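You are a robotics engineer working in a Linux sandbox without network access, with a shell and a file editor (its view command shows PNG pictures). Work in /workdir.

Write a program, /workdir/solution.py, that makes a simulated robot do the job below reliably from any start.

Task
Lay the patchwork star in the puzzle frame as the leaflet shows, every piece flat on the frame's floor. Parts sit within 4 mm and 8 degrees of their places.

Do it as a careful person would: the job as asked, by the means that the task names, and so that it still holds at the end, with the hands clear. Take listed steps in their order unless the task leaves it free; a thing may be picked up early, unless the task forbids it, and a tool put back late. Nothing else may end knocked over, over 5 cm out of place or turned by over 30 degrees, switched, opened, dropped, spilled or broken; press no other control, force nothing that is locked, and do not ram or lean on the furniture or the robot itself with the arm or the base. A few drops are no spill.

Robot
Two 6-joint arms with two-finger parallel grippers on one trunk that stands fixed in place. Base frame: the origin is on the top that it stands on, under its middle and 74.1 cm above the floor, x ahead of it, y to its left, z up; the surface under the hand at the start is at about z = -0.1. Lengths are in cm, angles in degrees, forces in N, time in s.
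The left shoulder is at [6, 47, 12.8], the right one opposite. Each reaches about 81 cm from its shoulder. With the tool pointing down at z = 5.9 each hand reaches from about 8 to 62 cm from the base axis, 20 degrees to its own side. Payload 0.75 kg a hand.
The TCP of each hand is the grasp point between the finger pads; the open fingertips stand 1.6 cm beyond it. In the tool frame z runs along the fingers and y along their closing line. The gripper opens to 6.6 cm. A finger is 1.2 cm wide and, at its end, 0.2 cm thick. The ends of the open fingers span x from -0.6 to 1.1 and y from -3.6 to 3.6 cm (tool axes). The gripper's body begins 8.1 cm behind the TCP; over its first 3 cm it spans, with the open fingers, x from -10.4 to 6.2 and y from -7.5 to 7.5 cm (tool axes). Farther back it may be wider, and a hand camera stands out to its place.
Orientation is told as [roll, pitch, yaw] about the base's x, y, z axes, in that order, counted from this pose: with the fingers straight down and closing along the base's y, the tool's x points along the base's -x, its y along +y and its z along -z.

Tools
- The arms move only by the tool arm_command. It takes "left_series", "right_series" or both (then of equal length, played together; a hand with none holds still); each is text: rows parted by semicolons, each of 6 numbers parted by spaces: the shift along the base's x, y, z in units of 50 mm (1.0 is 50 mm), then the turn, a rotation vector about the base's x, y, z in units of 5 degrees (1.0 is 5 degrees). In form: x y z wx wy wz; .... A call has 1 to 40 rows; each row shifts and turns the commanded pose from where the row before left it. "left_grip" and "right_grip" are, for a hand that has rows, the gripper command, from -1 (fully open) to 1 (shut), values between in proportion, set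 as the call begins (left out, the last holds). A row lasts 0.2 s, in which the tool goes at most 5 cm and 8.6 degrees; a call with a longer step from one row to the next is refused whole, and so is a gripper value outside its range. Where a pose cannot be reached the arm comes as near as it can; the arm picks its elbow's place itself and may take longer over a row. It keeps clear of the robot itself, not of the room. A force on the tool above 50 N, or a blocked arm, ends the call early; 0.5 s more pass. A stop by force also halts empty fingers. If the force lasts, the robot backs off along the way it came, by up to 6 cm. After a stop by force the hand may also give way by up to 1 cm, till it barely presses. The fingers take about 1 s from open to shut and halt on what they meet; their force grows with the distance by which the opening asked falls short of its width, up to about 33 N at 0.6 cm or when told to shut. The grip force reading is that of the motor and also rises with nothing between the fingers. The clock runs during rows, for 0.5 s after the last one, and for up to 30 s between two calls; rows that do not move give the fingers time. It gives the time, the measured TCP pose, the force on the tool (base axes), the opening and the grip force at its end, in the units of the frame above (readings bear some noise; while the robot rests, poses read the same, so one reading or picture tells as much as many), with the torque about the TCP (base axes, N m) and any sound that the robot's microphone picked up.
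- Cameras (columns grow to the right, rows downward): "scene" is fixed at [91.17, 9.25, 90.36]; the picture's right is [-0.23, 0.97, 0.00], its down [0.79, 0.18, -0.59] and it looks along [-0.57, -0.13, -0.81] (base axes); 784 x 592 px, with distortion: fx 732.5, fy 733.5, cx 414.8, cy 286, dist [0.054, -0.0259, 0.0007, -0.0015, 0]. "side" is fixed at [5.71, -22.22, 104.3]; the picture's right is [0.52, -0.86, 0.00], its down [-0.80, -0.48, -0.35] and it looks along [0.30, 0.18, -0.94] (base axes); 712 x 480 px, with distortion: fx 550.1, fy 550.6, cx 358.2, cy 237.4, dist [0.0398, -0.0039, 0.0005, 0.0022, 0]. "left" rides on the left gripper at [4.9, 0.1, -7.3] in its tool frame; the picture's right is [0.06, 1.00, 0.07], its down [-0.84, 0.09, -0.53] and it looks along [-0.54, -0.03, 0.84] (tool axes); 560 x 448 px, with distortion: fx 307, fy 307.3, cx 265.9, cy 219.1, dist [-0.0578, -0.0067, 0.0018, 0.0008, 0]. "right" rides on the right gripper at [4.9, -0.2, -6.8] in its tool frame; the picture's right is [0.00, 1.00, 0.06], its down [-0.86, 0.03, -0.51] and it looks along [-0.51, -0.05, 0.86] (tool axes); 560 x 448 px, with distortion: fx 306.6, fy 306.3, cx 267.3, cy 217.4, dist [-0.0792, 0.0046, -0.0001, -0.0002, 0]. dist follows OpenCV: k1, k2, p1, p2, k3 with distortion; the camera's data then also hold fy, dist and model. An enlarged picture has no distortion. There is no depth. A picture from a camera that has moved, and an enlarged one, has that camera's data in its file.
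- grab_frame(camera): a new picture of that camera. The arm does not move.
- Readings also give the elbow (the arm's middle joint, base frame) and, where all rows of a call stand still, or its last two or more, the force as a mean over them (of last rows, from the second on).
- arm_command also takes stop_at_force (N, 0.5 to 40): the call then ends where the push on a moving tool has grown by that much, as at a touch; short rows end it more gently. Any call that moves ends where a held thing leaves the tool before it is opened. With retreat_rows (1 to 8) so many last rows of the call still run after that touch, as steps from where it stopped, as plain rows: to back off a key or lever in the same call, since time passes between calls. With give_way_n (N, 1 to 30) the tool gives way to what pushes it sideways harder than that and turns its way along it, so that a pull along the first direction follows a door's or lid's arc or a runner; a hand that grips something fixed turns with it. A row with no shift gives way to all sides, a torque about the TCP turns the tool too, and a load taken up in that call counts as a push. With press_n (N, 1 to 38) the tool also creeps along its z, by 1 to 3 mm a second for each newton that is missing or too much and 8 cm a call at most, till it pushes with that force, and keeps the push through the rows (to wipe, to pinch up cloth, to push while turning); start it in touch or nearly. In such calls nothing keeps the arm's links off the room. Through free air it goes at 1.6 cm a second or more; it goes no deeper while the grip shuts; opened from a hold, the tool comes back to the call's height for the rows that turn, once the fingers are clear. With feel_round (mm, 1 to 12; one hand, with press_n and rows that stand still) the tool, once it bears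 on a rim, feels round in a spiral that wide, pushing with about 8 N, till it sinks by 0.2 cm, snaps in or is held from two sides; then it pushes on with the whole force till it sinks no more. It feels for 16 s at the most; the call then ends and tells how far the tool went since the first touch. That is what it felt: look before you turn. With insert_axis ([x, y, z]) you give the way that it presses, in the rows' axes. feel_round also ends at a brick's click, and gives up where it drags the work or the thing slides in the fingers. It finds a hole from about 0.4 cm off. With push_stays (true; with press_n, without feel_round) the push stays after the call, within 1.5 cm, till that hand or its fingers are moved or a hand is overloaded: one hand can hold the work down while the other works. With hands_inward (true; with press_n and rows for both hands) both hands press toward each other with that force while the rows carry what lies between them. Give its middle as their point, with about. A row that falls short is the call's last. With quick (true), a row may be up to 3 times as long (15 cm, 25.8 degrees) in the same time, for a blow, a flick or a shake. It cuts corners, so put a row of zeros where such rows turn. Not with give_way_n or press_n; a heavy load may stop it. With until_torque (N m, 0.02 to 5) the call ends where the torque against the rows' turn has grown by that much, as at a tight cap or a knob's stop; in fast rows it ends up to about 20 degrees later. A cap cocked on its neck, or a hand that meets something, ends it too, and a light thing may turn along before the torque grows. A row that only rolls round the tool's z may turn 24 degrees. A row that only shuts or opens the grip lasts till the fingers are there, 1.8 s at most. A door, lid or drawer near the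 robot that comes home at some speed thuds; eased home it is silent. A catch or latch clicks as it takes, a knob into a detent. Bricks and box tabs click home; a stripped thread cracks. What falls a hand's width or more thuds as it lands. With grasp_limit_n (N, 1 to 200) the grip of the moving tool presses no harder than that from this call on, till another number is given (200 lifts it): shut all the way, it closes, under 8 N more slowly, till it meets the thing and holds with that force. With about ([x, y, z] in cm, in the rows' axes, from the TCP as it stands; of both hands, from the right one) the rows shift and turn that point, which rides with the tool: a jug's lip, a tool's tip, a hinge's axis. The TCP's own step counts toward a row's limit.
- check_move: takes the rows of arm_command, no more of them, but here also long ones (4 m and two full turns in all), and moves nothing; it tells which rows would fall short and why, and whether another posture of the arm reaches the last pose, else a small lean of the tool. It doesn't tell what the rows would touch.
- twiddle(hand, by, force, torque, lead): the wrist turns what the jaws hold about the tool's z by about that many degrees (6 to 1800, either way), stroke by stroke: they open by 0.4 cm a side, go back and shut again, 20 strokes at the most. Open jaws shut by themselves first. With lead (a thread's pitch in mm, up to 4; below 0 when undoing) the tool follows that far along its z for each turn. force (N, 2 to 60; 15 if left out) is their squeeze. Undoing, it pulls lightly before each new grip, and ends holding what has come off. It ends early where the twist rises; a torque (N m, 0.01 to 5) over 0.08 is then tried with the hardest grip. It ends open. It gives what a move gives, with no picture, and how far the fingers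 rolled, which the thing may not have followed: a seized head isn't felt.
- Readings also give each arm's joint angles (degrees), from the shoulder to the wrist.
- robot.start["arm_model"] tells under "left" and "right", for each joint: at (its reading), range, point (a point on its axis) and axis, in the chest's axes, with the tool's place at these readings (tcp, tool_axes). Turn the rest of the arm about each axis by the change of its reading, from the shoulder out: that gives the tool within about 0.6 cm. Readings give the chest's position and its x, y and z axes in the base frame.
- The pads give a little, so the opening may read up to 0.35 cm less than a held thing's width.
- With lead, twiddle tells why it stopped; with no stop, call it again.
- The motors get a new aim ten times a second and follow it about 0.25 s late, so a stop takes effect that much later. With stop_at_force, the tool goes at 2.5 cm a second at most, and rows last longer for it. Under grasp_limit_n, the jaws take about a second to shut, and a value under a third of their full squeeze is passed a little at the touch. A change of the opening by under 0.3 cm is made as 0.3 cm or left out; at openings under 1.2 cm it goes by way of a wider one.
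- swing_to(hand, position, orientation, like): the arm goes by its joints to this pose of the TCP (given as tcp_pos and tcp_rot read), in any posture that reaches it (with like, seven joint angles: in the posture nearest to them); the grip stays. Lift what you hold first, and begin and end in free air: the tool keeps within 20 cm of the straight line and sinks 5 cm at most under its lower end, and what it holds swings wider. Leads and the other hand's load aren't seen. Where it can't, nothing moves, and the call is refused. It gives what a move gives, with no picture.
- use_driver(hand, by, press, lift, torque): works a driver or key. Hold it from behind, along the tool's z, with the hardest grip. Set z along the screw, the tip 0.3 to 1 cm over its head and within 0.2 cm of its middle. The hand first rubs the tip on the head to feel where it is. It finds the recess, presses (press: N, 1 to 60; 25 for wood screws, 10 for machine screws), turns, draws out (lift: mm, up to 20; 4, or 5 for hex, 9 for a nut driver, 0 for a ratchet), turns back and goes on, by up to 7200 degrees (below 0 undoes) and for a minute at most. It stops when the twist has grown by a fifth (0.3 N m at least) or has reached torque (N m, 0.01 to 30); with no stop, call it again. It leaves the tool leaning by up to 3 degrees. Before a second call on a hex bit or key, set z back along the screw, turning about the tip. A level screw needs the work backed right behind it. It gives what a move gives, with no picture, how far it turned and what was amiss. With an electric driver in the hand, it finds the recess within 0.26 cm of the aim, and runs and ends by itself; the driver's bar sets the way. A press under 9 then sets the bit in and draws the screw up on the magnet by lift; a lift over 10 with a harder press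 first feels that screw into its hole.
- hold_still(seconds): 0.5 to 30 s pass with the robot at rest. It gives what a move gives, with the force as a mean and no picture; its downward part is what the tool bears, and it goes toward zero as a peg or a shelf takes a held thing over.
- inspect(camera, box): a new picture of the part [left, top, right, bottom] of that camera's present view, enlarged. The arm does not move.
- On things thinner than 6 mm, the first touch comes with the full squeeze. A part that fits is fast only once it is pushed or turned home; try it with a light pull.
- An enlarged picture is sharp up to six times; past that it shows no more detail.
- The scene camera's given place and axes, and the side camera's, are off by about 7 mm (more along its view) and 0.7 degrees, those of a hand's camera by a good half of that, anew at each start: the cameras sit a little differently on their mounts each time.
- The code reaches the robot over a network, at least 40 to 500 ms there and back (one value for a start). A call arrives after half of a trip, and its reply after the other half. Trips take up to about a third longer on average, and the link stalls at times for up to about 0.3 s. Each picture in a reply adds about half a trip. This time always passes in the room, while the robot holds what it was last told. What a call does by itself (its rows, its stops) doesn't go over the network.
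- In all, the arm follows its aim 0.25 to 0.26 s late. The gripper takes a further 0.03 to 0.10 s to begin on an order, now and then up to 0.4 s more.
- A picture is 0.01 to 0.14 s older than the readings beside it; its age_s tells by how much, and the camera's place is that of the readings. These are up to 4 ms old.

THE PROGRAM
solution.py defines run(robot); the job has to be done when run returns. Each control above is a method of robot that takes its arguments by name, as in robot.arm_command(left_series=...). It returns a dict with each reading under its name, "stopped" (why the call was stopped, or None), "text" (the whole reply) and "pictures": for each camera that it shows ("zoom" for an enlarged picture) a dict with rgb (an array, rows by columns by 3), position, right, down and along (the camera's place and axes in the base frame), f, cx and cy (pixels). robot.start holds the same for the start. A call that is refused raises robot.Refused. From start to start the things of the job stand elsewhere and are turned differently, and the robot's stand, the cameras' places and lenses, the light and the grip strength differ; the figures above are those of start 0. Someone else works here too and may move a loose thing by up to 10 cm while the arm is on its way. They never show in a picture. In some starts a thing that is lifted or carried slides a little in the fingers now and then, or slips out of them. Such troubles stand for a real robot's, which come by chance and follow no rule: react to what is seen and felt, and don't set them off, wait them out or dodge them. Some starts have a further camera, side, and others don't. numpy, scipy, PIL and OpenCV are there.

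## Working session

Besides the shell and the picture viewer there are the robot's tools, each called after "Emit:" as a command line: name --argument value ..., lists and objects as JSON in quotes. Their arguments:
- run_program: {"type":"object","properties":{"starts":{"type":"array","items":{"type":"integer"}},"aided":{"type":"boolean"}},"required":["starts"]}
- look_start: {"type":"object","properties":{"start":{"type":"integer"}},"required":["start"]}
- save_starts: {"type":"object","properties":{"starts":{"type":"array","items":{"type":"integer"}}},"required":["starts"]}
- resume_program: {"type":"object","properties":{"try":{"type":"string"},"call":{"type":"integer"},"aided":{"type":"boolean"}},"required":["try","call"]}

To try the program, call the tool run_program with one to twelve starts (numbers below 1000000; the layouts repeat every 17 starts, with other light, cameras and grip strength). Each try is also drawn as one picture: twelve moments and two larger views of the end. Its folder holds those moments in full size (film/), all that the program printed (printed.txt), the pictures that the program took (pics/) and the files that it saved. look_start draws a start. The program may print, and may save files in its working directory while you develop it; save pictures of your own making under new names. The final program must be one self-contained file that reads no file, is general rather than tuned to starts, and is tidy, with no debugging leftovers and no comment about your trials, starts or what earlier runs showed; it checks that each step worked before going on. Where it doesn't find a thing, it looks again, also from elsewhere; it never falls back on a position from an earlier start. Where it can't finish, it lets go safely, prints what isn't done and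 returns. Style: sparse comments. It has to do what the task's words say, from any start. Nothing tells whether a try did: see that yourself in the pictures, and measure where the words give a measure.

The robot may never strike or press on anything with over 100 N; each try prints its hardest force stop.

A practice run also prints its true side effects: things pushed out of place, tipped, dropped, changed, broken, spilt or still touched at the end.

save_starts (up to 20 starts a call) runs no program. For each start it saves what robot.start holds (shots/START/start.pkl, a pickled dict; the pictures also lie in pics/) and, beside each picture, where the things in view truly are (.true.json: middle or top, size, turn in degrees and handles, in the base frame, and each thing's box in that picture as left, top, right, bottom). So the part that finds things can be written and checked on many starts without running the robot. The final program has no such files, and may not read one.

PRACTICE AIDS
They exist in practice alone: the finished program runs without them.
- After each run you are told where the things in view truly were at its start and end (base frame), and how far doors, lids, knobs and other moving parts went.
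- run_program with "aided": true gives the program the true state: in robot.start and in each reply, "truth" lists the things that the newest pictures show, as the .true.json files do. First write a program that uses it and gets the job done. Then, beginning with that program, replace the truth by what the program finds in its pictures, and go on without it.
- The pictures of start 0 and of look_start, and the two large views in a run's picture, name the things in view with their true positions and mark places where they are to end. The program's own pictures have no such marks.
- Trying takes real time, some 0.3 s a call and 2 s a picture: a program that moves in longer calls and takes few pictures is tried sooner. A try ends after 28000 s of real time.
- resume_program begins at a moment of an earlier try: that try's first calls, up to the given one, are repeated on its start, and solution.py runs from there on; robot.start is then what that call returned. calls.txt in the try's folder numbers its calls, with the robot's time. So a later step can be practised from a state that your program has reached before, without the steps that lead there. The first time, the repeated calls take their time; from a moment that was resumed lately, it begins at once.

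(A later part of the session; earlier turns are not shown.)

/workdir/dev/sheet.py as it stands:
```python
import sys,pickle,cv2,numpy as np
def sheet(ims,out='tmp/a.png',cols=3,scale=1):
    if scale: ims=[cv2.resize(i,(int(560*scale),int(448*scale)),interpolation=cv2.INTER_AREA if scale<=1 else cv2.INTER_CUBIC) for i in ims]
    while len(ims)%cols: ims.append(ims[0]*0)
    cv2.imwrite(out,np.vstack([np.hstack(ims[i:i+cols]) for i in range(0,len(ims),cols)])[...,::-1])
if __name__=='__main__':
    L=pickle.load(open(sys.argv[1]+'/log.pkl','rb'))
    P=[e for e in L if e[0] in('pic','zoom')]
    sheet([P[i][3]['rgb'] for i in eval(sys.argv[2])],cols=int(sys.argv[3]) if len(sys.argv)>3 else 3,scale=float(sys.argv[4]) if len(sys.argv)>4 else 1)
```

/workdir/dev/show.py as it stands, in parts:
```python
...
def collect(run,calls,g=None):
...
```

View /workdir/tmp/a.png

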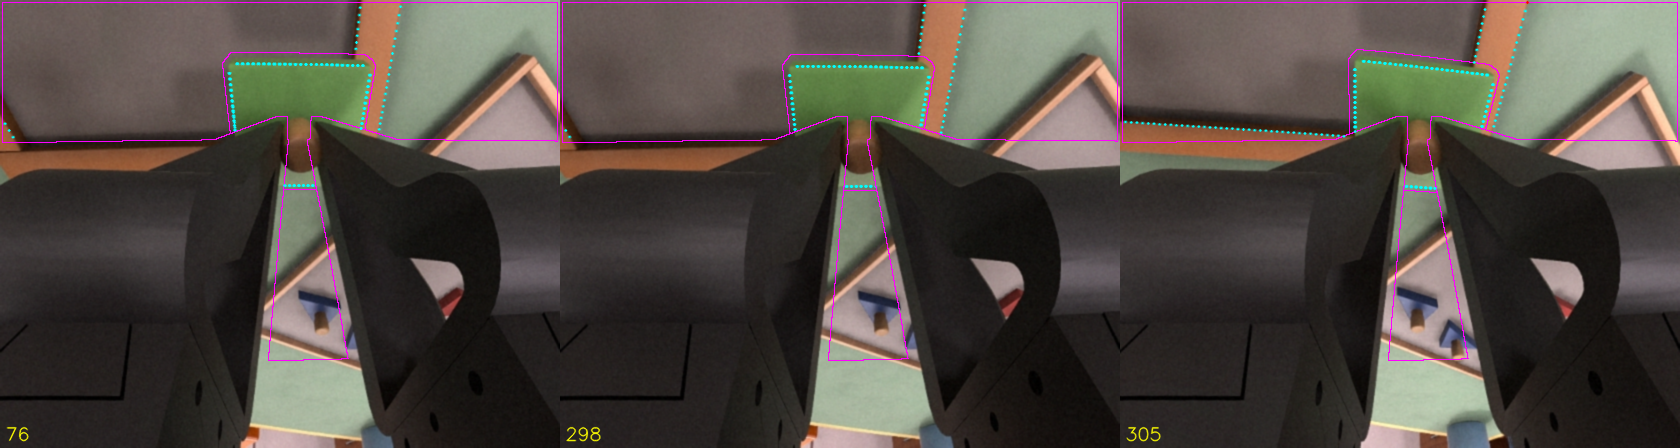

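```bash
cd /workdir/dev && rm -f ../tmp/a.png; cat > /tmp/s.py <<'EOF'
from show import *
ims=[]
for r,c in (('019_start35',[517]),('019_start36',[723,793,809]),('019_start28',[181]),('019_start32',[80])):
    ims+=[i[:300] for i in collect(r,c)[1]]
sheet(ims,'../tmp/a.png',cols=3,scale=0)
EOF
awk -F'[][ ]' '$2>=700 && $2<=835' ../runs/019_start36/trace.txt | cut -c1-150; PYTHONPATH=. python /tmp/s.py 2>&1 | tail -3
```

```text
[701 1292s]   piece sup 1.00 n107 sides 4 all 1.00 n107 [ 0.4 -0.2 -0.1 -0.  -0.   0.1]
[702 1294s]     settle True 1 [-0.9 -0.7 -2.3  0.  -0.7 -0. ] [0.1, -0.2, 1.3]
[704 1298s]     settle True 2 [ 1.3  0.1  1.   0.1 -0.8 -0.1] [0.9, 0.0, 0.1]
[706 1300s]   piece sup 1.00 n114 sides 4 all 1.00 n114 [ 0.1 -0.2 -0.1  0.2  0.  -0. ]
[706 1300s]   held 1.26 knob [-1.2 -0.3 -1.3] axis [ 0.8 -0.1]
[710 1309s]   inhand sup 0.99 n114 sides 4 all 0.99 n114 [ 0.1  0.   0.  -0.  -0.  -0. ] knob [-1.2 -0.3 -1.3] axis [ 0.8 -0.1]
[710 1309s]   frame r  True sup 1.00 n63 sides 3 all 0.98 n263 [ 0.1  0.1  0.1 -0.  -0.  -0. ] cell 4.827 (32.82 -1.60 1.87 y5 t0.0)
[712 1312s]     settle True 2 [ 0.5  0.   1.4  1.  -0.4 -0. ] [-1.0, -0.9, 1.2]
[714 1314s]   inhand sup 1.00 n114 sides 4 all 1.00 n114 [ 0.  -0.  -0.   0.   0.1  0. ] knob [-1.2 -0.3 -1.3] axis [ 0.7 -0.1]
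[714 1314s]   frame r  True sup 1.00 n40 sides 3 all 0.98 n281 [ 0.  -0.1 -0.3 -0.  -0.  -0. ] cell 4.826 (32.82 -1.59 1.87 y5 t0.0)
[714 1314s]   HOLE 1.3
[717 1317s]     settle True 3 [ 0.1  0.2  0.6  0.5 -0.2  0.1] [-2.8, -4.2, -0.5]
[722 1323s]     settle True 4 [-0.8 -0.7 -7.   0.1 -0.1 -0.2] [2.9, 4.6, -0.5]
[723 1323s]   inhand sup 1.00 n113 sides 4 all 1.00 n113 [-0.   0.4 -0.1 -0.5 -0.3  0.2] knob [-1.2 -0.  -1.5] axis [ 1.1 -0.6]
[723 1323s]   frame r  True sup 1.00 n26 sides 2 all 0.80 n327 [-0.  -0.3  0.2  0.1 -0.1 -0. ] cell 4.827 (32.82 -1.59 1.87 y5 t0.0)
[723 1323s] BLOCKED
[725 1326s]     settle True 2 [ 0.4  1.2  0.9  0.1 -0.1  0.1] [0.6, -1.2, -1.4]
[726 1326s]   inhand sup 1.00 n113 sides 4 all 1.00 n113 [-0.  0. -0. -0.  0. -0.] knob [-1.2  0.  -1.5] axis [ 1.1 -0.6]
[726 1326s]   frame r  True sup 1.00 n32 sides 3 all 0.81 n295 [-0.1  0.2 -0.   0.  -0.  -0. ] cell 4.827 (32.82 -1.59 1.87 y5 t0.0)
[730 1331s]     settle True 4 [-0.  -0.2 -1.  -0.1  0.1  0.1] [1.7, 2.6, 0.2]
[733 1334s]     settle True 2 [ 0.7  0.9  0.5  0.9 -0.5  0. ] [-1.9, -3.8, -1.5]
[734 1334s]   inhand sup 1.00 n113 sides 4 all 1.00 n113 [-0.1 -0.  -0.1  0.1  0.1  0. ] knob [-1.3 -0.  -1.5] axis [ 1.  -0.5]
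[734 1334s]   frame r  True sup 1.00 n17 sides 2 all 0.84 n311 [-0.1  0.  -0.1  0.1 -0.1  0. ] cell 4.826 (32.82 -1.59 1.87 y5 t0.0)
[734 1334s]     settle True 0 [ 0.6  1.  -1.   0.8 -0.6  0.1] [-1.9, -3.8, -1.5]
[736 1340s]     settle True 0 [-0.4 -0.5  5.7  0.4 -0.3 -0. ] [0.1, 0.2, -2.3]
[739 1344s]   frame r  True sup 1.00 n106 sides 3 all 0.93 n707 [ 0.  -0.1  0.6 -0.1  0.1  0.2] cell 4.826 (32.83 -1.58 1.87 y4 t0.0)
[739 1344s] LAID yellow moved [ 0.1  0.4 -1.9  0.8 -0.6  0.1] off [1.31 0.15 0.04 0.12] from aim 1.3 clear -95.0 open 1 known 17  frame 
[742 1360s]   frame l  True sup 1.00 n98 sides 3 all 0.97 n542 [ 0.4 -0.4  0.1  0.2  0.1 -0. ] cell 4.826 (32.81 -1.57 1.87 y4 t0.0)
[742 1360s] TAKE white left (32.07 6.66 2.79 y48 t12.0) -> (32.19 6.45 2.08 y49 t0.0) slot 4 cost 0.01 yaw 0 lean 0 
[745 1366s]   piece sup 1.00 n70 sides 3 all 1.00 n70 [ 0.3 -0.1 -0.7 -0.4  0.  -0. ]
[747 1369s]     settle True 2 [ 0.7 -0.4  1.7 -0.9 -0.2 -0.1] [-0.2, -1.5, -0.9]
[748 1372s]     settle True 1 [ 0.1 -0.  -0.4 -0.5 -0.   0.1] [2.8, -3.3, -0.4]
[750 1374s]   piece sup 1.00 n65 sides 3 all 1.00 n65 [-0.6  0.3  0.1  0.1 -0.  -0.1]
[750 1374s]   held 1.26 knob [0.5 0.  0.2] axis [-0.4  0.3]
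[754 1380s]   inhand sup 1.00 n75 sides 3 all 1.00 n75 [ 0.4  0.1 -0.3 -0.1  0.1 -0. ] knob [ 0.8  0.1 -0.1] axis [-0.4  0.2]
[754 1380s]   frame l  True sup 1.00 n35 sides 3 all 0.96 n347 [ 0.6 -0.2 -0.   0.1  0.1  0. ] cell 4.826 (32.79 -1.56 1.87 y4 t0.0)
[755 1381s]     settle True 1 [-0.4 -0.1  0.8 -0.5 -0.5  0. ] [-0.8, 0.9, 0.4]
[757 1383s]   inhand sup 0.59 n71 sides 3 all 0.59 n71 [-0.  -0.  -0.1 -0.   0.1 -0.1] knob [ 0.8  0.  -0.2] axis [-0.5  0.2]
[757 1383s]   frame l  True sup 0.98 n46 sides 2 all 0.98 n308 [-0.2  0.2 -0.1  0.1  0.   0. ] cell 4.826 (32.79 -1.56 1.87 y4 t0.0)
[757 1383s]   gap -1.7
[760 1387s]     settle True 3 [-0.6  0.6 -5.5  0.4 -0.2  0. ] [2.0, -2.3, 3.3]
[761 1388s]     settle True 0 [ -0.8   0.9 -12.9   0.1  -0.3  -0.1] [-1.0, 1.6, 15.5]
[761 1388s] BLOCKED
[761 1388s]     settle True 0 [-0.8  0.9 -0.7  0.1 -0.3 -0.1] [-1.0, 1.6, 15.5]
[762 1388s]   inhand sup 0.99 n75 sides 3 all 0.99 n75 [ 0.7  0.3 -0.6 -0.3  2.9  2.5] knob [ 0.9  0.3 -0.8] axis [-3.5 -0.2]
[762 1388s]   frame l  True sup 1.00 n45 sides 2 all 0.97 n302 [ 0.2 -0.1  0.   0.   0.  -0. ] cell 4.826 (32.79 -1.56 1.87 y4 t0.0)
[766 1395s]     settle True 4 [-0.1  0.6 -4.   0.7  0.1  0.1] [1.4, -2.2, 0.2]
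[768 1398s]     settle True 1 [-0.3 -0.1 -7.2  0.1 -0.1  0.1] [-2.9, 5.6, 10.9]
[768 1398s] BLOCKED
[773 1404s]     settle True 5 [-0.  -0.1 -1.4  0.6  0.3  0. ] [0.9, -0.7, 1.3]
[774 1404s]   inhand sup 1.00 n74 sides 3 all 1.00 n74 [-0.1 -0.5  0.   0.2  0.5 -1.4] knob [ 0.7 -0.2 -0.8] axis [-4.   0.1]
[774 1404s]   frame l  True sup 1.00 n38 sides 1 all 0.98 n325 [-0.1  0.2 -0.3 -0.2 -0.   0. ] cell 4.826 (32.78 -1.57 1.87 y4 t0.0)
[777 1407s]     settle True 3 [ 0.  -0.3  0.1  0.8  0.4 -0.1] [1.8, -1.6, -1.2]
[779 1410s]     settle True 1 [-0.5  0.6 -6.1  0.8  0.4  0. ] [-1.4, 4.4, 8.1]
[779 1410s] BLOCKED
[781 1413s]     settle True 2 [-0.6  0.8  1.8  0.1 -0.2 -0. ] [2.0, -2.7, -0.3]
[782 1413s]   inhand sup 1.00 n74 sides 3 all 1.00 n74 [ 0.  -0.   0.  -0.   0.4  0.1] knob [ 0.7 -0.2 -0.8] axis [-4.3  0.1]
[782 1413s]   frame l  True sup 1.00 n37 sides 1 all 1.00 n299 [ 0.   0.7 -0.2 -0.1 -0.1  0. ] cell 4.826 (32.77 -1.59 1.85 y4 t0.0)
[782 1413s]     settle True 0 [-0.4 -0.2 -0.   0.4 -0.3  0.1] [2.0, -2.7, -0.3]
[784 1416s]     settle True 1 [-0.7 -0.4 -5.6  0.1 -0.3  0.3] [-1.2, 5.8, 8.6]
[784 1416s] BLOCKED
[786 1418s]     settle True 2 [ 0.4  0.6  2.   0.5 -0.1  0.1] [2.0, -4.2, -0.6]
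[787 1418s]   inhand sup 0.58 n71 sides 3 all 0.58 n71 [ 0.  -0.   0.1  0.   0.3  0.1] knob [ 0.6 -0.3 -0.7] axis [-4.6  0.1]
[787 1418s]   frame l  True sup 1.00 n38 sides 1 all 0.99 n301 [-0.1  0.2 -0.2 -0.1 -0.  -0. ] cell 4.825 (32.77 -1.59 1.85 y4 t0.0)
[787 1418s]     settle True 0 [ 0.6  0.1  0.3  0.8 -0.2  0.2] [2.0, -4.2, -0.6]
[789 1421s]     settle True 1 [ 0.5 -0.4 -5.4  0.4 -0.3 -0.2] [-2.1, 3.6, 5.4]
[789 1421s] BLOCKED
[792 1425s]     settle True 3 [ 0.4  0.4  0.1 -0.2 -0.1  0.1] [-0.2, -0.6, -0.7]
[793 1425s]   inhand sup 0.55 n71 sides 3 all 0.55 n71 [ 0.   0.   0.  -0.   0.3  0.1] knob [ 0.6 -0.3 -0.6] axis [-4.9  0. ]
[793 1425s]   frame l  True sup 1.00 n39 sides 1 all 0.97 n300 [-0.2  0.3 -0.2 -0.1 -0.  -0. ] cell 4.825 (32.77 -1.60 1.84 y4 t0.0)
[797 1429s]     settle True 4 [ 0.9 -0.2 -1.  -0.1 -0.6  0. ] [-1.7, 1.3, -0.9]
[799 1432s]     settle True 1 [-1.   0.4 -5.3 -0.1 -0.6 -0.3] [-2.6, 2.9, 8.7]
[799 1432s] BLOCKED
[802 1436s]     settle True 3 [ 0.   1.1 -1.1  0.   0.1  0.1] [1.4, -2.0, -1.0]
[803 1436s]   inhand sup 1.00 n74 sides 3 all 1.00 n74 [ 0.3 -0.  -0.1 -0.1  2.3 -0.8] knob [ 0.4 -0.3 -0.7] axis [-7.2  0. ]
[803 1436s]   frame l  True sup 1.00 n39 sides 1 all 0.97 n308 [ 0.1  0.1 -0.  -0.1 -0.  -0. ] cell 4.825 (32.77 -1.61 1.84 y4 t0.0)
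[803 1436s] TROUBLE the piece does not go down into its place
[803 1436s] RECOVER 1 white
[807 1444s]   inhand sup 0.89 n76 sides 3 all 0.89 n76 [ 0.5  0.1 -0.2 -0.1  0.3  0.2] knob [ 0.8 -0.2 -0.9] axis [-7.6 -0.1]
[807 1444s]   frame l  True sup 1.00 n109 sides 4 all 0.94 n352 [-0.5 -0.1  0.5  0.1  0.  -0.1] cell 4.826 (32.78 -1.62 1.87 y4 t0.0)
[810 1450s]   inhand sup 1.00 n76 sides 3 all 1.00 n76 [ 0.  -0.  -0.1 -0.   0.2  0.2] knob [ 0.8 -0.2 -1. ] axis [-7.8 -0.2]
[810 1450s]   frame l  True sup 0.86 n37 sides 3 all 0.96 n341 [-0.   0.7 -0.2 -0.1 -0.2 -0.1] cell 4.825 (32.78 -1.64 1.85 y5 t0.0)
[811 1451s]     settle True 1 [ 0.4 -0.6  0.1  0.  -0.4  0.3] [-0.2, 0.8, 0.4]
[813 1453s]   inhand sup 1.00 n75 sides 3 all 1.00 n75 [-0.3 -0.   0.1 -0.   0.2 -0.3] knob [ 0.5 -0.2 -0.9] axis [-8.  -0.1]
[813 1453s]   frame l  True sup 1.00 n35 sides 1 all 0.92 n327 [ 0.3 -0.2 -0.2 -0.1  0.   0. ] cell 4.825 (32.78 -1.65 1.86 y5 t0.0)
[813 1453s]   gap -1.7
[815 1456s]     settle True 2 [-0.  -0.9  1.2 -0.5 -0.5 -0.3] [0.4, -0.5, 1.1]
[820 1461s]     settle False 4 [-1.2 -1.8 -2.5 -0.   0.2 -0.2] [0.8, 2.8, 2.8]
[828 1470s]     settle False 8 [ 0.8  0.7 -2.8 -0.6 -0.4  0.1] [0.7, -1.2, 0.4]
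[829 1471s]     settle True 1 [ 0.8  1.  -3.1 -0.5 -0.4  0. ] [-2.0, -0.8, 5.3]
[831 1476s]     settle True 0 [-0.5 -2.2  9.9 -0.7 -0.4 -0.7] [-0.4, 0.8, -2.5]
[834 1481s]   frame l  True sup 1.00 n101 sides 3 all 1.00 n534 [-0.4  0.4  0.2  0.1  0.1  0. ] cell 4.825 (32.81 -1.69 1.86 y5 t0.0)
[834 1481s] LAID white moved [-0.5 -1.6 -4.1 -0.5 -0.4 -1.5] off [1.87 0.01 0.   1.53] from aim 2.6 clear 0.8 open 0 known 17  frame 
  File "/workdir/dev/replay.py", line 2, in <module>
    import glob,pickle,cv2,numpy as np
ModuleNotFoundError: No module named 'cv2'
```

```bash
cd /workdir/dev && cp /tmp/s.py s_.py && python s_.py 2>&1 | tail -3;  awk -F'[][ ]' '$2>=650 && $2<=700' ../runs/019_start36/trace.txt | grep -v settle | cut -c1-170
```

```text
    im=got[c] if c in got else next(iter(g['fake'].reply(c-1)['pictures'].values()))['rgb']
                               ~~~~^^^^^^^^^^^^^^^^^^^^^^^^^^^^^^^^^^^^^^^^^^^^^^^^^
StopIteration
[658 1206s]   frame l  True sup 1.00 n108 sides 3 all 0.99 n532 [ 0.  -0.1 -0.1  0.  -0.  -0. ] cell 4.827 (32.80 -1.58 1.87 y5 t0.0)
[658 1206s] LAID blue moved [ 0.1 -0.2 -0.5 -0.9 -0.3 -0.2] off [1.71 0.   0.   0.02] from aim 0.6 clear 2.2 open 2 known 17  frame 
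[661 1219s] TAKE blue left (26.76 35.61 0.93 y-16 t0.0) -> (39.47 -4.28 2.08 y5 t0.0) slot 15 cost 1.64 yaw 90 lean -20 
[665 1226s]   piece sup 1.00 n62 sides 3 all 1.00 n62 [-0.4 -1.7  1.6  0.   0.   0.1]
[670 1234s]   piece sup 0.98 n50 sides 3 all 0.98 n50 [-0.6 -0.1  0.3  0.   0.  -0. ]
[670 1234s]   held 1.26 knob [1.2 0.4 0.2] axis [19.4  0.6]
[674 1246s]   inhand sup 1.00 n50 sides 3 all 1.00 n50 [ 0.1 -0.2 -0.  -0.   0.1  0.4] knob [1.2 0.2 0.1] axis [19.4  0.7]
[674 1246s]   frame l  True sup 1.00 n106 sides 3 all 1.00 n508 [ 0.   0.2  0.3 -0.1 -0.1  0.1] cell 4.827 (32.81 -1.59 1.87 y5 t0.0)
[676 1248s]   inhand sup 1.00 n51 sides 3 all 1.00 n51 [ 0.4 -0.1 -0.1  0.2  0.  -0.3] knob [ 1.6  0.1 -0. ] axis [19.3  0.7]
[676 1248s]   frame l  True sup 1.00 n50 sides 2 all 1.00 n448 [ 0.1  0.2 -0.  -0.  -0.   0. ] cell 4.827 (32.81 -1.60 1.88 y5 t0.0)
[676 1248s]   gap 3.2
[693 1272s]   frame l  True sup 1.00 n191 sides 4 all 0.98 n756 [-0.1 -0.1  0.1  0.   0.  -0. ] cell 4.827 (32.82 -1.60 1.87 y5 t0.0)
[693 1272s] LAID blue moved [ 0.3  0.5 -1.4  1.1  1.1 -0.4] off [1.68 0.04 0.   0.15] from aim 0.7 clear 2.4 open 1 known 17  frame 
[697 1287s] TAKE yellow right (44.44 -29.81 1.12 y4 t0.2) -> (32.82 -1.60 2.09 y5 t0.0) slot 16 cost 0.31 yaw 0 lean 0 
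```

View /workdir/tmp/a.png

```text
The path /workdir/tmp/a.png does not exist. Please provide a valid path.
```

```bash
cd /workdir/dev && sed -i 's/\[723,793,809\]/[714,723,739,793]/; s/,(.019_start32.,\[80\])//' s_.py && python s_.py 2>&1 | tail -3
```

```text
(no output)
```

View /workdir/tmp/a.png

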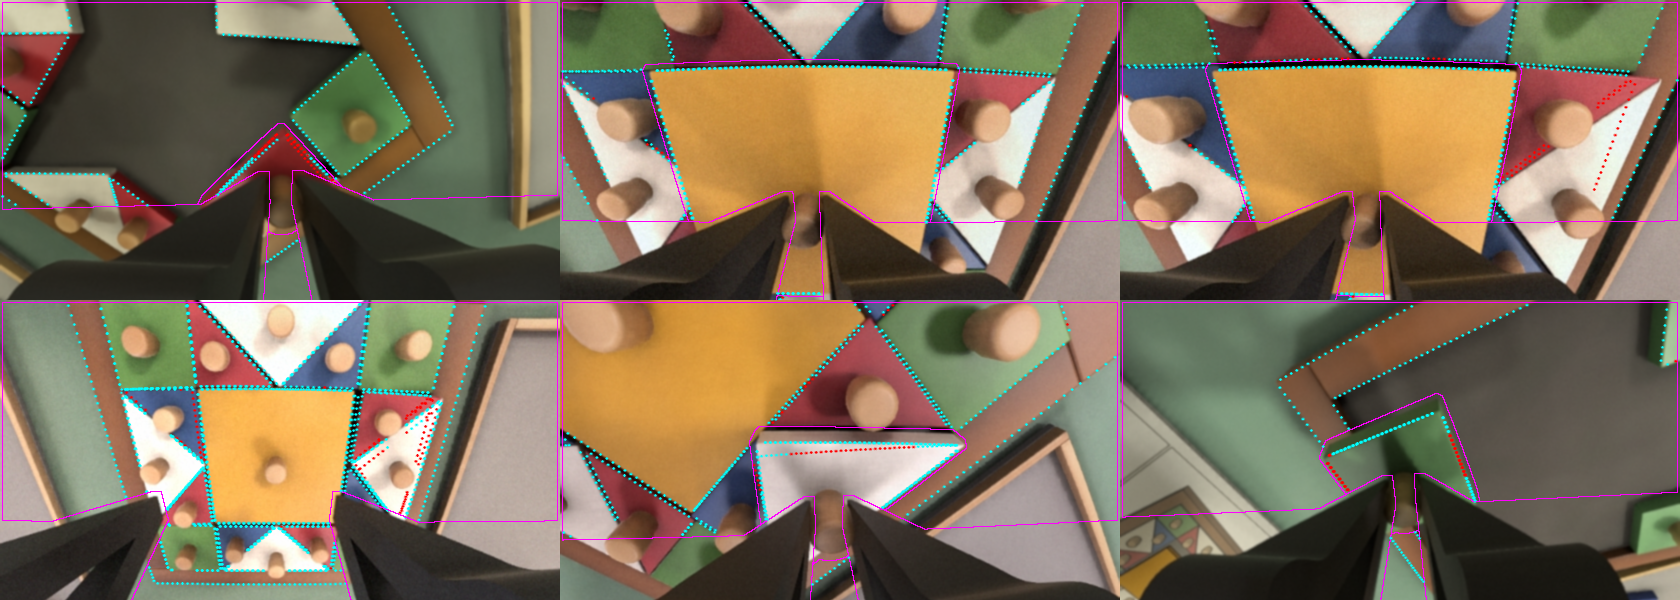

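```bash
cd /workdir && for s in 29 33 34; do echo == $s; grep -E 'TAKE|LAID' runs/019_start$s/trace.txt | sed -E 's/ [0-9]+s\]/]/; s/\([^)]*\) -> \([^)]*\)//; s/moved \[[^]]*\]//; s/known.*//' | paste - - | sed -E 's/\[[0-9]+\] LAID [a-z]+//; s/ +/ /g' | cut -c1-150; done
```

```text
== 29
[64] TAKE green right slot 2 cost 0.34 yaw 0 lean 0 	[75] TAKE green right slot 2 cost 0.29 yaw 0 lean 0 
 off [3.85 0.02 0.01 0.05] from aim 5.2 clear 1.5 open 17 	[106] TAKE green right slot 2 cost 0.00 yaw 0 lean 0 
 off [1.34 0.02 0.01 0.11] from aim 1.9 clear 1.8 open 16 	[125] TAKE green left slot 0 cost 0.40 yaw 10 lean -10 
 off [0.46 0.01 0. 0.66] from aim 1.5 clear 1.2 open 15 	[154] TAKE green left slot None cost 2.39 yaw 0 lean 0 
 off [108.73 13.64 0.08 16.52] from aim 107.5 clear 103.8 open 15 	[179] TAKE green right slot 1 cost 0.17 yaw 0 lean 0 
 off [1.93 0. 0.02 0.53] from aim 3.6 clear 0.8 open 14 	[215] TAKE green right slot 1 cost 0.00 yaw 0 lean 0 
 off [0.88 0.03 0.01 0.02] from aim 1.1 clear 1.3 open 14 	[241] TAKE green left slot None cost 3.23 yaw 0 lean 0 
 off [107.23 13.47 0.11 16.55] from aim 105.9 clear 102.7 open 14 	[269] TAKE green right slot 3 cost 0.94 yaw -150 lean -10 
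 off [0.56 0.03 0. 0.85] from aim 1.8 clear 1.5 open 13 	[305] TAKE white right slot 5 cost 0.17 yaw 50 lean 0 
 off [0.48 0.07 0.04 0.55] from aim 1.6 clear 0.8 open 12 	[342] TAKE white right slot 5 cost 0.00 yaw 50 lean 0 
 off [0.47 0.07 0.04 0.78] from aim 1.2 clear 1.1 open 12 	[359] TAKE white right slot 4 cost 0.26 yaw 0 lean 0 
 off [0.81 0.01 0.01 0.01] from aim 0.7 clear 1.6 open 11 	[389] TAKE white right slot 6 cost 0.48 yaw -40 lean 0 
 off [0.92 0.02 0.01 0.01] from aim 1.1 clear 1.4 open 10 	[422] TAKE white right slot 7 cost 0.79 yaw 0 lean 10 
 off [0.69 0. 0. 0.41] from aim 1.5 clear 0.9 open 9 	[465] TAKE red right slot 9 cost 0.45 yaw 0 lean 0 
 off [1.74 0.03 0.02 1.05] from aim 0.3 clear 1.9 open 8 	[505] TAKE red left slot 11 cost 1.48 yaw 170 lean -10 
 off [1.21 0.02 0. 0.35] from aim 1.1 clear 1.8 open 7 	[544] TAKE red left slot None cost 2.51 yaw 0 lean 0 
 off [144.23 12.42 0.04 15.2 ] from aim 143.4 clear 100.4 open 7 	[571] TAKE red right slot 10 cost 0.57 yaw 180 lean 10 
 off [1.86 0.04 0.02 0.6 ] from aim 1.2 clear 2.3 open 6 	[606] TAKE red left slot None cost 2.50 yaw 150 lean 0 
 off [141.05 13.95 0.05 15.32] from aim 140.3 clear 97.3 open 6 	[633] TAKE red right slot 8 cost 0.21 yaw 0 lean 0 
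 off [2.2 0.05 0.02 0.33] from aim 2.0 clear 2.4 open 5 	[666] TAKE blue right slot 13 cost 0.32 yaw 20 lean 0 
 off [1.97 0.04 0.02 0.1 ] from aim 0.8 clear 2.0 open 5 	[695] TAKE red right slot 9 cost 0.01 yaw 0 lean 0 
 off [1.84 0.01 0.01 0.28] from aim 1.1 clear 1.6 open 4 	[724] TAKE blue left slot 12 cost 1.26 yaw -70 lean -10 
 off [0.5 0.03 0. 0.81] from aim 2.3 clear 0.2 open 3 	[759] TAKE white right slot 7 cost 0.25 yaw 0 lean 10 
 off [0.99 0.01 0. 0.03] from aim 0.6 clear 1.8 open 3 	[784] TAKE blue right slot 12 cost 0.00 yaw 20 lean 0 
 off [2.65 0.01 0.01 0.14] from aim 1.6 clear 2.0 open 3 	[829] TAKE blue left slot None cost 2.30 yaw 0 lean 0 
[850] TAKE blue left slot None cost 2.73 yaw 0 lean 0 	 off [117.25 13.42 0.02 164.66] from aim 115.3 clear 96.9 open 3 
[882] TAKE blue right slot 14 cost 0.25 yaw 20 lean 0 	 off [1.35 0.02 0.01 0.11] from aim 0.6 clear 1.8 open 2 
[923] TAKE blue left slot None cost 2.57 yaw 0 lean 0 	 off [115.24 13.31 0.05 164.33] from aim 113.3 clear 95.2 open 2 
[948] TAKE blue right slot 15 cost 0.51 yaw -170 lean -10 	 off [0.7 0.03 0.01 0.89] from aim 1.7 clear 0.6 open 1 
[988] TAKE blue right slot 15 cost 0.25 yaw -170 lean -10 	 off [1.7 0. 0. 2.48] from aim 0.3 clear 1.7 open 1 
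[1013] TAKE yellow right slot 16 cost 0.29 yaw 0 lean 0 	 off [1.27 0.11 0.02 0.05] from aim 1.3 clear -82.3 open 0 
== 33
[62] TAKE green left slot 1 cost 0.27 yaw 0 lean 0 	[73] TAKE green left slot 1 cost 0.32 yaw -60 lean 0 
 off [1.67 0. 0.01 0.04] from aim 3.0 clear 1.2 open 16 	[110] TAKE green right slot 2 cost 0.36 yaw 0 lean 0 
 off [0.79 0.04 0.02 0.02] from aim 1.3 clear 1.4 open 15 	[140] TAKE green right slot 3 cost 0.43 yaw 160 lean 0 
 off [1.08 0. 0.01 0.03] from aim 0.9 clear 1.5 open 14 	[171] TAKE green left slot 0 cost 0.46 yaw 80 lean 0 
 off [2.58 0.01 0.01 0.02] from aim 3.9 clear 1.4 open 13 	[213] TAKE white right slot 6 cost 0.46 yaw 80 lean 0 
 off [1.85 0.02 0.01 0.05] from aim 1.6 clear 1.8 open 12 	[248] TAKE white right slot 5 cost 0.59 yaw 0 lean 0 
 off [0.77 0.02 0.01 1.07] from aim 1.4 clear 1.1 open 11 	[289] TAKE white right slot 4 cost 0.70 yaw 10 lean 10 
 off [2.02 0.7 0.47 0.02] from aim 0.8 clear 2.7 open 10 	[324] TAKE white right slot 7 cost 0.75 yaw -130 lean -10 
 off [ 2.44 9.11 10.6 0.21] from aim 1.1 clear 3.6 open 10 	[359] TAKE white right slot 5 cost 0.00 yaw 0 lean 0 
 off [1.48 0. 0. 0.03] from aim 1.2 clear 1.8 open 11 	[383] TAKE green left slot 1 cost 0.00 yaw 0 lean 0 
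 off [1.34 0.04 0.02 0.03] from aim 0.7 clear 1.8 open 10 	[410] TAKE white right slot 7 cost 0.32 yaw -130 lean -10 
 off [2.22 0.04 0. 2.7 ] from aim 3.6 clear -1.2 open 9 	[441] TAKE white right slot 7 cost 0.35 yaw 70 lean 10 
 off [1.7 0.03 0.02 0.28] from aim 2.5 clear 0.4 open 9 	[464] TAKE red left slot 8 cost 0.21 yaw 0 lean 0 
 off [0.98 0. 0.02 1.51] from aim 1.0 clear 1.1 open 8 	[499] TAKE red left slot 11 cost 0.50 yaw 170 lean -10 
 off [1.73 0.04 0. 0.82] from aim 0.4 clear 2.2 open 7 	[531] TAKE red left slot 9 cost 1.76 yaw 40 lean -20 
 off [1.95 0. 0. 0.23] from aim 0.8 clear 2.0 open 6 	[564] TAKE red left slot None cost 2.50 yaw 0 lean 0 
 off [157.12 13.7 0.04 14.16] from aim 155.6 clear 103.8 open 6 	[590] TAKE red right slot 10 cost 0.41 yaw 70 lean 0 
 off [1.45 0. 0. 0.39] from aim 1.3 clear 1.1 open 5 	[628] TAKE blue left slot 12 cost 0.41 yaw 60 lean 0 
 off [1.62 0.02 0.01 0.06] from aim 0.4 clear 2.0 open 4 	[665] TAKE blue left slot 13 cost 0.41 yaw -120 lean 0 
 off [1.72 0.04 0.01 0.04] from aim 1.2 clear 2.3 open 3 	[712] TAKE blue right slot 15 cost 0.63 yaw -110 lean 0 
 off [1.56 0. 0. 2.37] from aim 1.0 clear 1.6 open 2 	[759] TAKE blue left slot 14 cost 2.32 yaw 10 lean 20 
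 off [1.2 0.01 0.02 1.57] from aim 1.3 clear 0.9 open 1 	[811] TAKE yellow right slot 16 cost 0.33 yaw 0 lean 0 
 off [0.39 0.08 0.05 0.13] from aim 0.4 clear -83.4 open 0 	
== 34
[61] TAKE green left slot 3 cost 0.17 yaw 180 lean 0 	 off [0.69 0.02 0.01 0.08] from aim 1.2 clear 1.1 open 16 
[101] TAKE green left slot 0 cost 0.33 yaw 0 lean 0 	 off [0.42 0.03 0.02 0.35] from aim 1.6 clear 0.9 open 15 
[134] TAKE green left slot 0 cost 0.00 yaw 0 lean 0 	 off [1.08 0. 0.01 0.1 ] from aim 2.9 clear 0.3 open 15 
[155] TAKE green left slot 0 cost 0.00 yaw 0 lean 0 	 off [0.88 0.02 0. 0.02] from aim 1.1 clear 1.2 open 15 
[174] TAKE green left slot 1 cost 0.37 yaw 160 lean 0 	 off [0.68 0.04 0.01 0.58] from aim 1.3 clear 1.4 open 14 
[219] TAKE green right slot 2 cost 0.40 yaw 80 lean 0 	 off [0.81 0.04 0.01 0.04] from aim 1.1 clear 1.2 open 13 
[254] TAKE white right slot 4 cost 0.25 yaw 160 lean 0 	 off [1.21 0.05 0.02 0.47] from aim 1.5 clear 1.2 open 12 
[291] TAKE white right slot 5 cost 0.35 yaw 70 lean 0 	 off [1.48 0.06 0.03 0.29] from aim 2.2 clear 0.6 open 11 
[332] TAKE white right slot 5 cost 0.00 yaw 60 lean 0 	 off [1.2 0.09 0.05 0.05] from aim 1.3 clear 1.5 open 11 
[351] TAKE white right slot 6 cost 1.00 yaw 100 lean 10 	 off [1.18 0.04 0.02 0.3 ] from aim 0.4 clear 2.0 open 10 
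[385] TAKE white right slot 7 cost 1.89 yaw 30 lean 20 	 off [0.65 0.03 0.03 0.15] from aim 1.8 clear 0.6 open 9 
[424] TAKE white left slot 7 cost 0.00 yaw 0 lean 0 	 off [1.72 0.03 0.01 0.03] from aim 1.6 clear 1.7 open 9 
[450] TAKE red left slot 10 cost 0.34 yaw -170 lean 0 	 off [0.98 0.03 0.01 0.72] from aim 1.6 clear 0.5 open 8 
[486] TAKE red left slot 10 cost 0.25 yaw 0 lean 10 	 off [1.65 0.05 0.02 0.17] from aim 0.8 clear 2.2 open 8 
[510] TAKE red left slot 11 cost 0.37 yaw 0 lean 0 	 off [2.09 0.07 0.03 0.12] from aim 0.8 clear 2.1 open 7 
[541] TAKE red left slot 8 cost 0.39 yaw 70 lean 0 	 off [1.25 0.01 0. 0.95] from aim 0.9 clear 1.1 open 6 
[574] TAKE red right slot 9 cost 0.45 yaw 0 lean 0 	 off [1.98 0.01 0. 0.29] from aim 1.5 clear 1.3 open 5 
[614] TAKE blue left slot 12 cost 0.19 yaw 40 lean 0 	 off [0.76 0.03 0.02 0.32] from aim 1.2 clear 1.2 open 4 
[651] TAKE blue left slot 15 cost 0.42 yaw 90 lean 0 	 off [1.87 0.01 0. 0.32] from aim 0.6 clear 2.0 open 3 
[684] TAKE blue left slot 13 cost 0.63 yaw 10 lean 10 	 off [1.47 0.02 0.01 0.16] from aim 1.0 clear 2.1 open 2 
[718] TAKE blue right slot 14 cost 0.68 yaw 20 lean 10 	 off [1.7 0.02 0.01 0.4 ] from aim 1.6 clear 0.9 open 1 
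[758] TAKE yellow right slot 16 cost 0.58 yaw 0 lean 10 	 off [0.75 0.15 0.07 0.07] from aim 0.8 clear -81.7 open 0 
```

```bash
cd /workdir && t(){ awk -F'[][ ]' -v a=$2 -v b=$3 '$2>=a && $2<=b' runs/$1/trace.txt | sed -E 's/ [0-9]+s\]/]/; s/ +/ /g' | cut -c1-150; }; t 019_start29 84 106; echo; t 019_start33 330 359; echo;  t 019_start33 410 441; cd dev; rm -f ../tmp/a.png; python show.py 019_start33 $(grep -E 'LAID' ../runs/019_start33/trace.txt | sed -n '7,9p' | sed -E 's/^\[([0-9]+).*/\1/')
```

```text
[87] inhand sup 0.94 n51 sides 4 all 0.94 n51 [ 0.1 -0.1 -0.1 0. 0. -0. ] knob [-0.6 0. 0.4] axis [0.3 0.1]
[87] frame r True sup 1.00 n76 sides 3 all 1.00 n76 [0.1 1.1 0.3 0. 0.1 0.1] cell 4.210 (41.35 -9.09 1.01 y74 t0.0)
[88] settle True 1 [ 0.3 -1.2 -0.9 0.4 -0.2 -0.1] [0.7, -0.1, 0.7]
[90] inhand sup 1.00 n52 sides 4 all 1.00 n52 [-0. -0. 0. -0. 0.1 0. ] knob [-0.6 0. 0.5] axis [0.2 0.1]
[90] frame r True sup 1.00 n53 sides 3 all 1.00 n53 [0.2 0.2 0.2 0. 0. 0. ] cell 4.212 (41.34 -9.11 1.00 y74 t0.0)
[90] gap 95.0
[92] settle True 2 [ 0.9 -0.5 -0.3 0.3 -0.3 -0.1] [1.6, 1.1, -1.2]
[94] settle True 1 [-0.4 0.1 1.1 0.5 -0.6 0. ] [0.2, 0.8, 0.4]
[99] settle True 5 [ 0. -0.4 0.3 0.5 -1.2 -0.3] [-0.9, 3.9, 1.7]
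[99] settle True 0 [ 0. -0.4 -0.4 0.5 -1.2 -0.3] [-0.9, 3.9, 1.7]
[101] settle True 0 [ 1.7 2.6 7.1 0.8 -0.6 -0.1] [-0.1, -0.3, -1.2]
[104] frame r True sup 1.00 n140 sides 6 all 0.93 n188 [ 1.4 -1.7 -0.9 0.1 0. 0.3] cell 4.209 (41.25 -9.14 0.98 y73 t0.0)
[104] LAID green moved [-5.8 1.2 -1.6 0.5 -1.2 -0.6] off [3.85 0.02 0.01 0.05] from aim 5.2 clear 1.5 open 17 known 17 frame 
[106] frame r True sup 1.00 n147 sides 6 all 1.00 n192 [-0.2 0.4 -0.1 -0.1 -0. -0.1] cell 4.209 (41.25 -9.15 0.99 y73 t0.0)
[106] TAKE green right (45.10 -16.96 1.18 y-16 t0.0) -> (45.51 -17.00 1.18 y-17 t0.0) slot 2 cost 0.00 yaw 0 lean 0 

[331] settle True 2 [ 0.4 -1. 0.2 0.8 -0.3 -0.1] [-0.3, 0.0, 1.5]
[333] piece sup 1.00 n74 sides 3 all 1.00 n74 [ 0.3 -0.1 0.3 0.4 0.3 0. ]
[333] held 1.03 knob [-1.4 -0.2 -0.5] axis [ 8.9 -0.3]
[338] inhand sup 1.00 n74 sides 3 all 1.00 n74 [ 0.2 0. -0.2 0.1 0.1 -0.5] knob [-1.2 -0.2 -0.7] axis [ 8.8 -0.3]
[338] frame r True sup 1.00 n142 sides 5 all 1.00 n231 [-0.5 -0.1 -1.5 0. 0.1 -0.3] cell 4.220 (36.54 -3.81 1.98 y15 t0.0)
[338] settle True 0 [-1.5 -0.7 -1.3 0.1 -0.3 -0.3] [4.0, 5.8, -0.4]
[340] inhand sup 1.00 n74 sides 3 all 1.00 n74 [ 0. 0. -0.2 -0. 0.1 -0.2] knob [-1.2 -0.1 -0.8] axis [ 8.7 -0.3]
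[340] frame r True sup 1.00 n140 sides 5 all 1.00 n216 [ 0.4 0.5 0.3 -0. 0. 0. ] cell 4.220 (36.54 -3.82 1.99 y15 t0.0)
[340] gap 0.2
[342] settle True 2 [ 0.1 0. -1.1 -0.2 0.4 -0. ] [-2.3, -2.9, 0.1]
[345] settle True 2 [-0. -0.3 -1.6 -0. -0. 0.1] [-1.9, -3.9, 4.8]
[350] settle True 5 [-0.1 0.4 -2.5 -0.5 1.1 -0.1] [-0.6, 1.1, 2.3]
[351] settle True 1 [-0.6 0.2 -2.7 -0.7 1.1 -0. ] [-2.8, -0.8, 4.7]
[354] settle True 1 [-2.2 1.5 -0.6 0. 0.1 0.1] [2.2, 3.7, -1.0]
[357] frame r True sup 0.98 n152 sides 5 all 0.98 n424 [-0.3 -1.6 -0.5 -0.1 0.1 -0.3] cell 4.220 (36.46 -3.79 2.02 y15 t0.0)
[357] LAID white moved [-0.7 0.1 5.7 1.3 -9.3 -0. ] off [ 2.44 9.11 10.6 0.21] from aim 1.1 clear 3.6 open 10 known 17 frame 
[359] frame r True sup 0.97 n127 sides 5 all 0.98 n347 [-0.4 0.2 1. 0.2 -0. 0.1] cell 4.220 (36.48 -3.80 2.02 y15 t0.0)
[359] TAKE white right (29.73 -5.70 2.20 y149 t0.0) -> (29.69 -5.62 2.20 y150 t0.0) slot 5 cost 0.00 yaw 0 lean 0 

[410] frame r True sup 1.00 n137 sides 4 all 1.00 n409 [ 0.2 -0.2 -0.5 -0.2 -0.1 -0.1] cell 4.220 (36.42 -3.86 1.99 y15 t0.0)
[410] TAKE white right (43.46 -2.06 3.20 y-30 t11.7) -> (43.23 -2.07 2.17 y-30 t0.0) slot 7 cost 0.32 yaw -130 lean -10 
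[413] piece sup 0.99 n69 sides 3 all 0.99 n69 [ 0.7 -0.3 -0.3 0. -0.2 -0.1]
[414] settle True 1 [ 0.5 0.3 -0.2 0.6 0. -0.2] [-1.5, -1.3, 0.7]
[420] settle True 6 [-0.1 -1.2 0.9 0.2 0. 0.6] [2.1, 3.9, -1.5]
[422] piece sup 0.95 n76 sides 3 all 0.95 n76 [ 0.5 1.4 0.5 -0.1 -0.2 2. ]
[422] held 1.08 knob [ 1.4 0.3 -0.6] axis [9.5 0.5]
[426] inhand sup 0.93 n76 sides 3 all 0.93 n76 [ 0. 0. -0. -0. 0. -0.] knob [ 1.4 0.3 -0.6] axis [9.5 0.4]
[426] frame r True sup 1.00 n140 sides 5 all 1.00 n253 [-0.5 0.7 -0. 0. -0. 0. ] cell 4.220 (36.43 -3.87 1.99 y15 t0.0)
[426] settle True 0 [ 1. -0.4 -3.7 0.2 -0.5 -0.2] [-2.1, -3.4, 0.2]
[428] inhand sup 0.95 n76 sides 3 all 0.95 n76 [ 0. 0. -0. -0. 0. -0.] knob [ 1.4 0.4 -0.6] axis [9.4 0.4]
[428] frame r True sup 1.00 n134 sides 4 all 1.00 n208 [-0.2 0. -0.2 -0. 0. 0.1] cell 4.220 (36.42 -3.87 1.99 y15 t0.0)
[428] gap 1.9
[430] settle True 2 [ 0.1 -0.2 1.1 0.3 -0.4 -0. ] [-1.0, -0.8, 0.1]
[432] settle True 1 [ 0. -0.1 -1.7 0.6 -0.6 -0.1] [-2.8, -4.2, 2.1]
[433] settle True 1 [ 0.6 0. -2. -0.1 -0.1 0.2] [-2.5, -2.3, 5.1]
[433] settle True 0 [ 0.6 0. -2.7 -0.1 -0.1 0.2] [-2.5, -2.3, 5.1]
[435] settle True 0 [ 1.2 1.5 9. 0.6 -0.8 0.3] [0.2, 0.8, -1.2]
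[439] frame r True sup 0.99 n158 sides 5 all 1.00 n422 [ 0.8 -0.9 0.3 0. 0.1 -0.1] cell 4.220 (36.37 -3.84 1.98 y15 t0.0)
[439] LAID white moved [-3.5 0.5 -3.7 -0.1 -0.1 2.9] off [2.22 0.04 0. 2.7 ] from aim 3.6 clear -1.2 open 9 known 17 frame 
[441] frame r True sup 0.93 n104 sides 4 all 0.98 n293 [-0.4 0.4 -0.3 -0. 0. 0.1] cell 4.220 (36.39 -3.86 1.98 y15 t0.0)
[441] TAKE white right (42.94 -2.01 2.17 y-28 t0.0) -> (43.19 -2.07 2.16 y-30 t0.0) slot 7 cost 0.35 yaw 70 lean 10 
```

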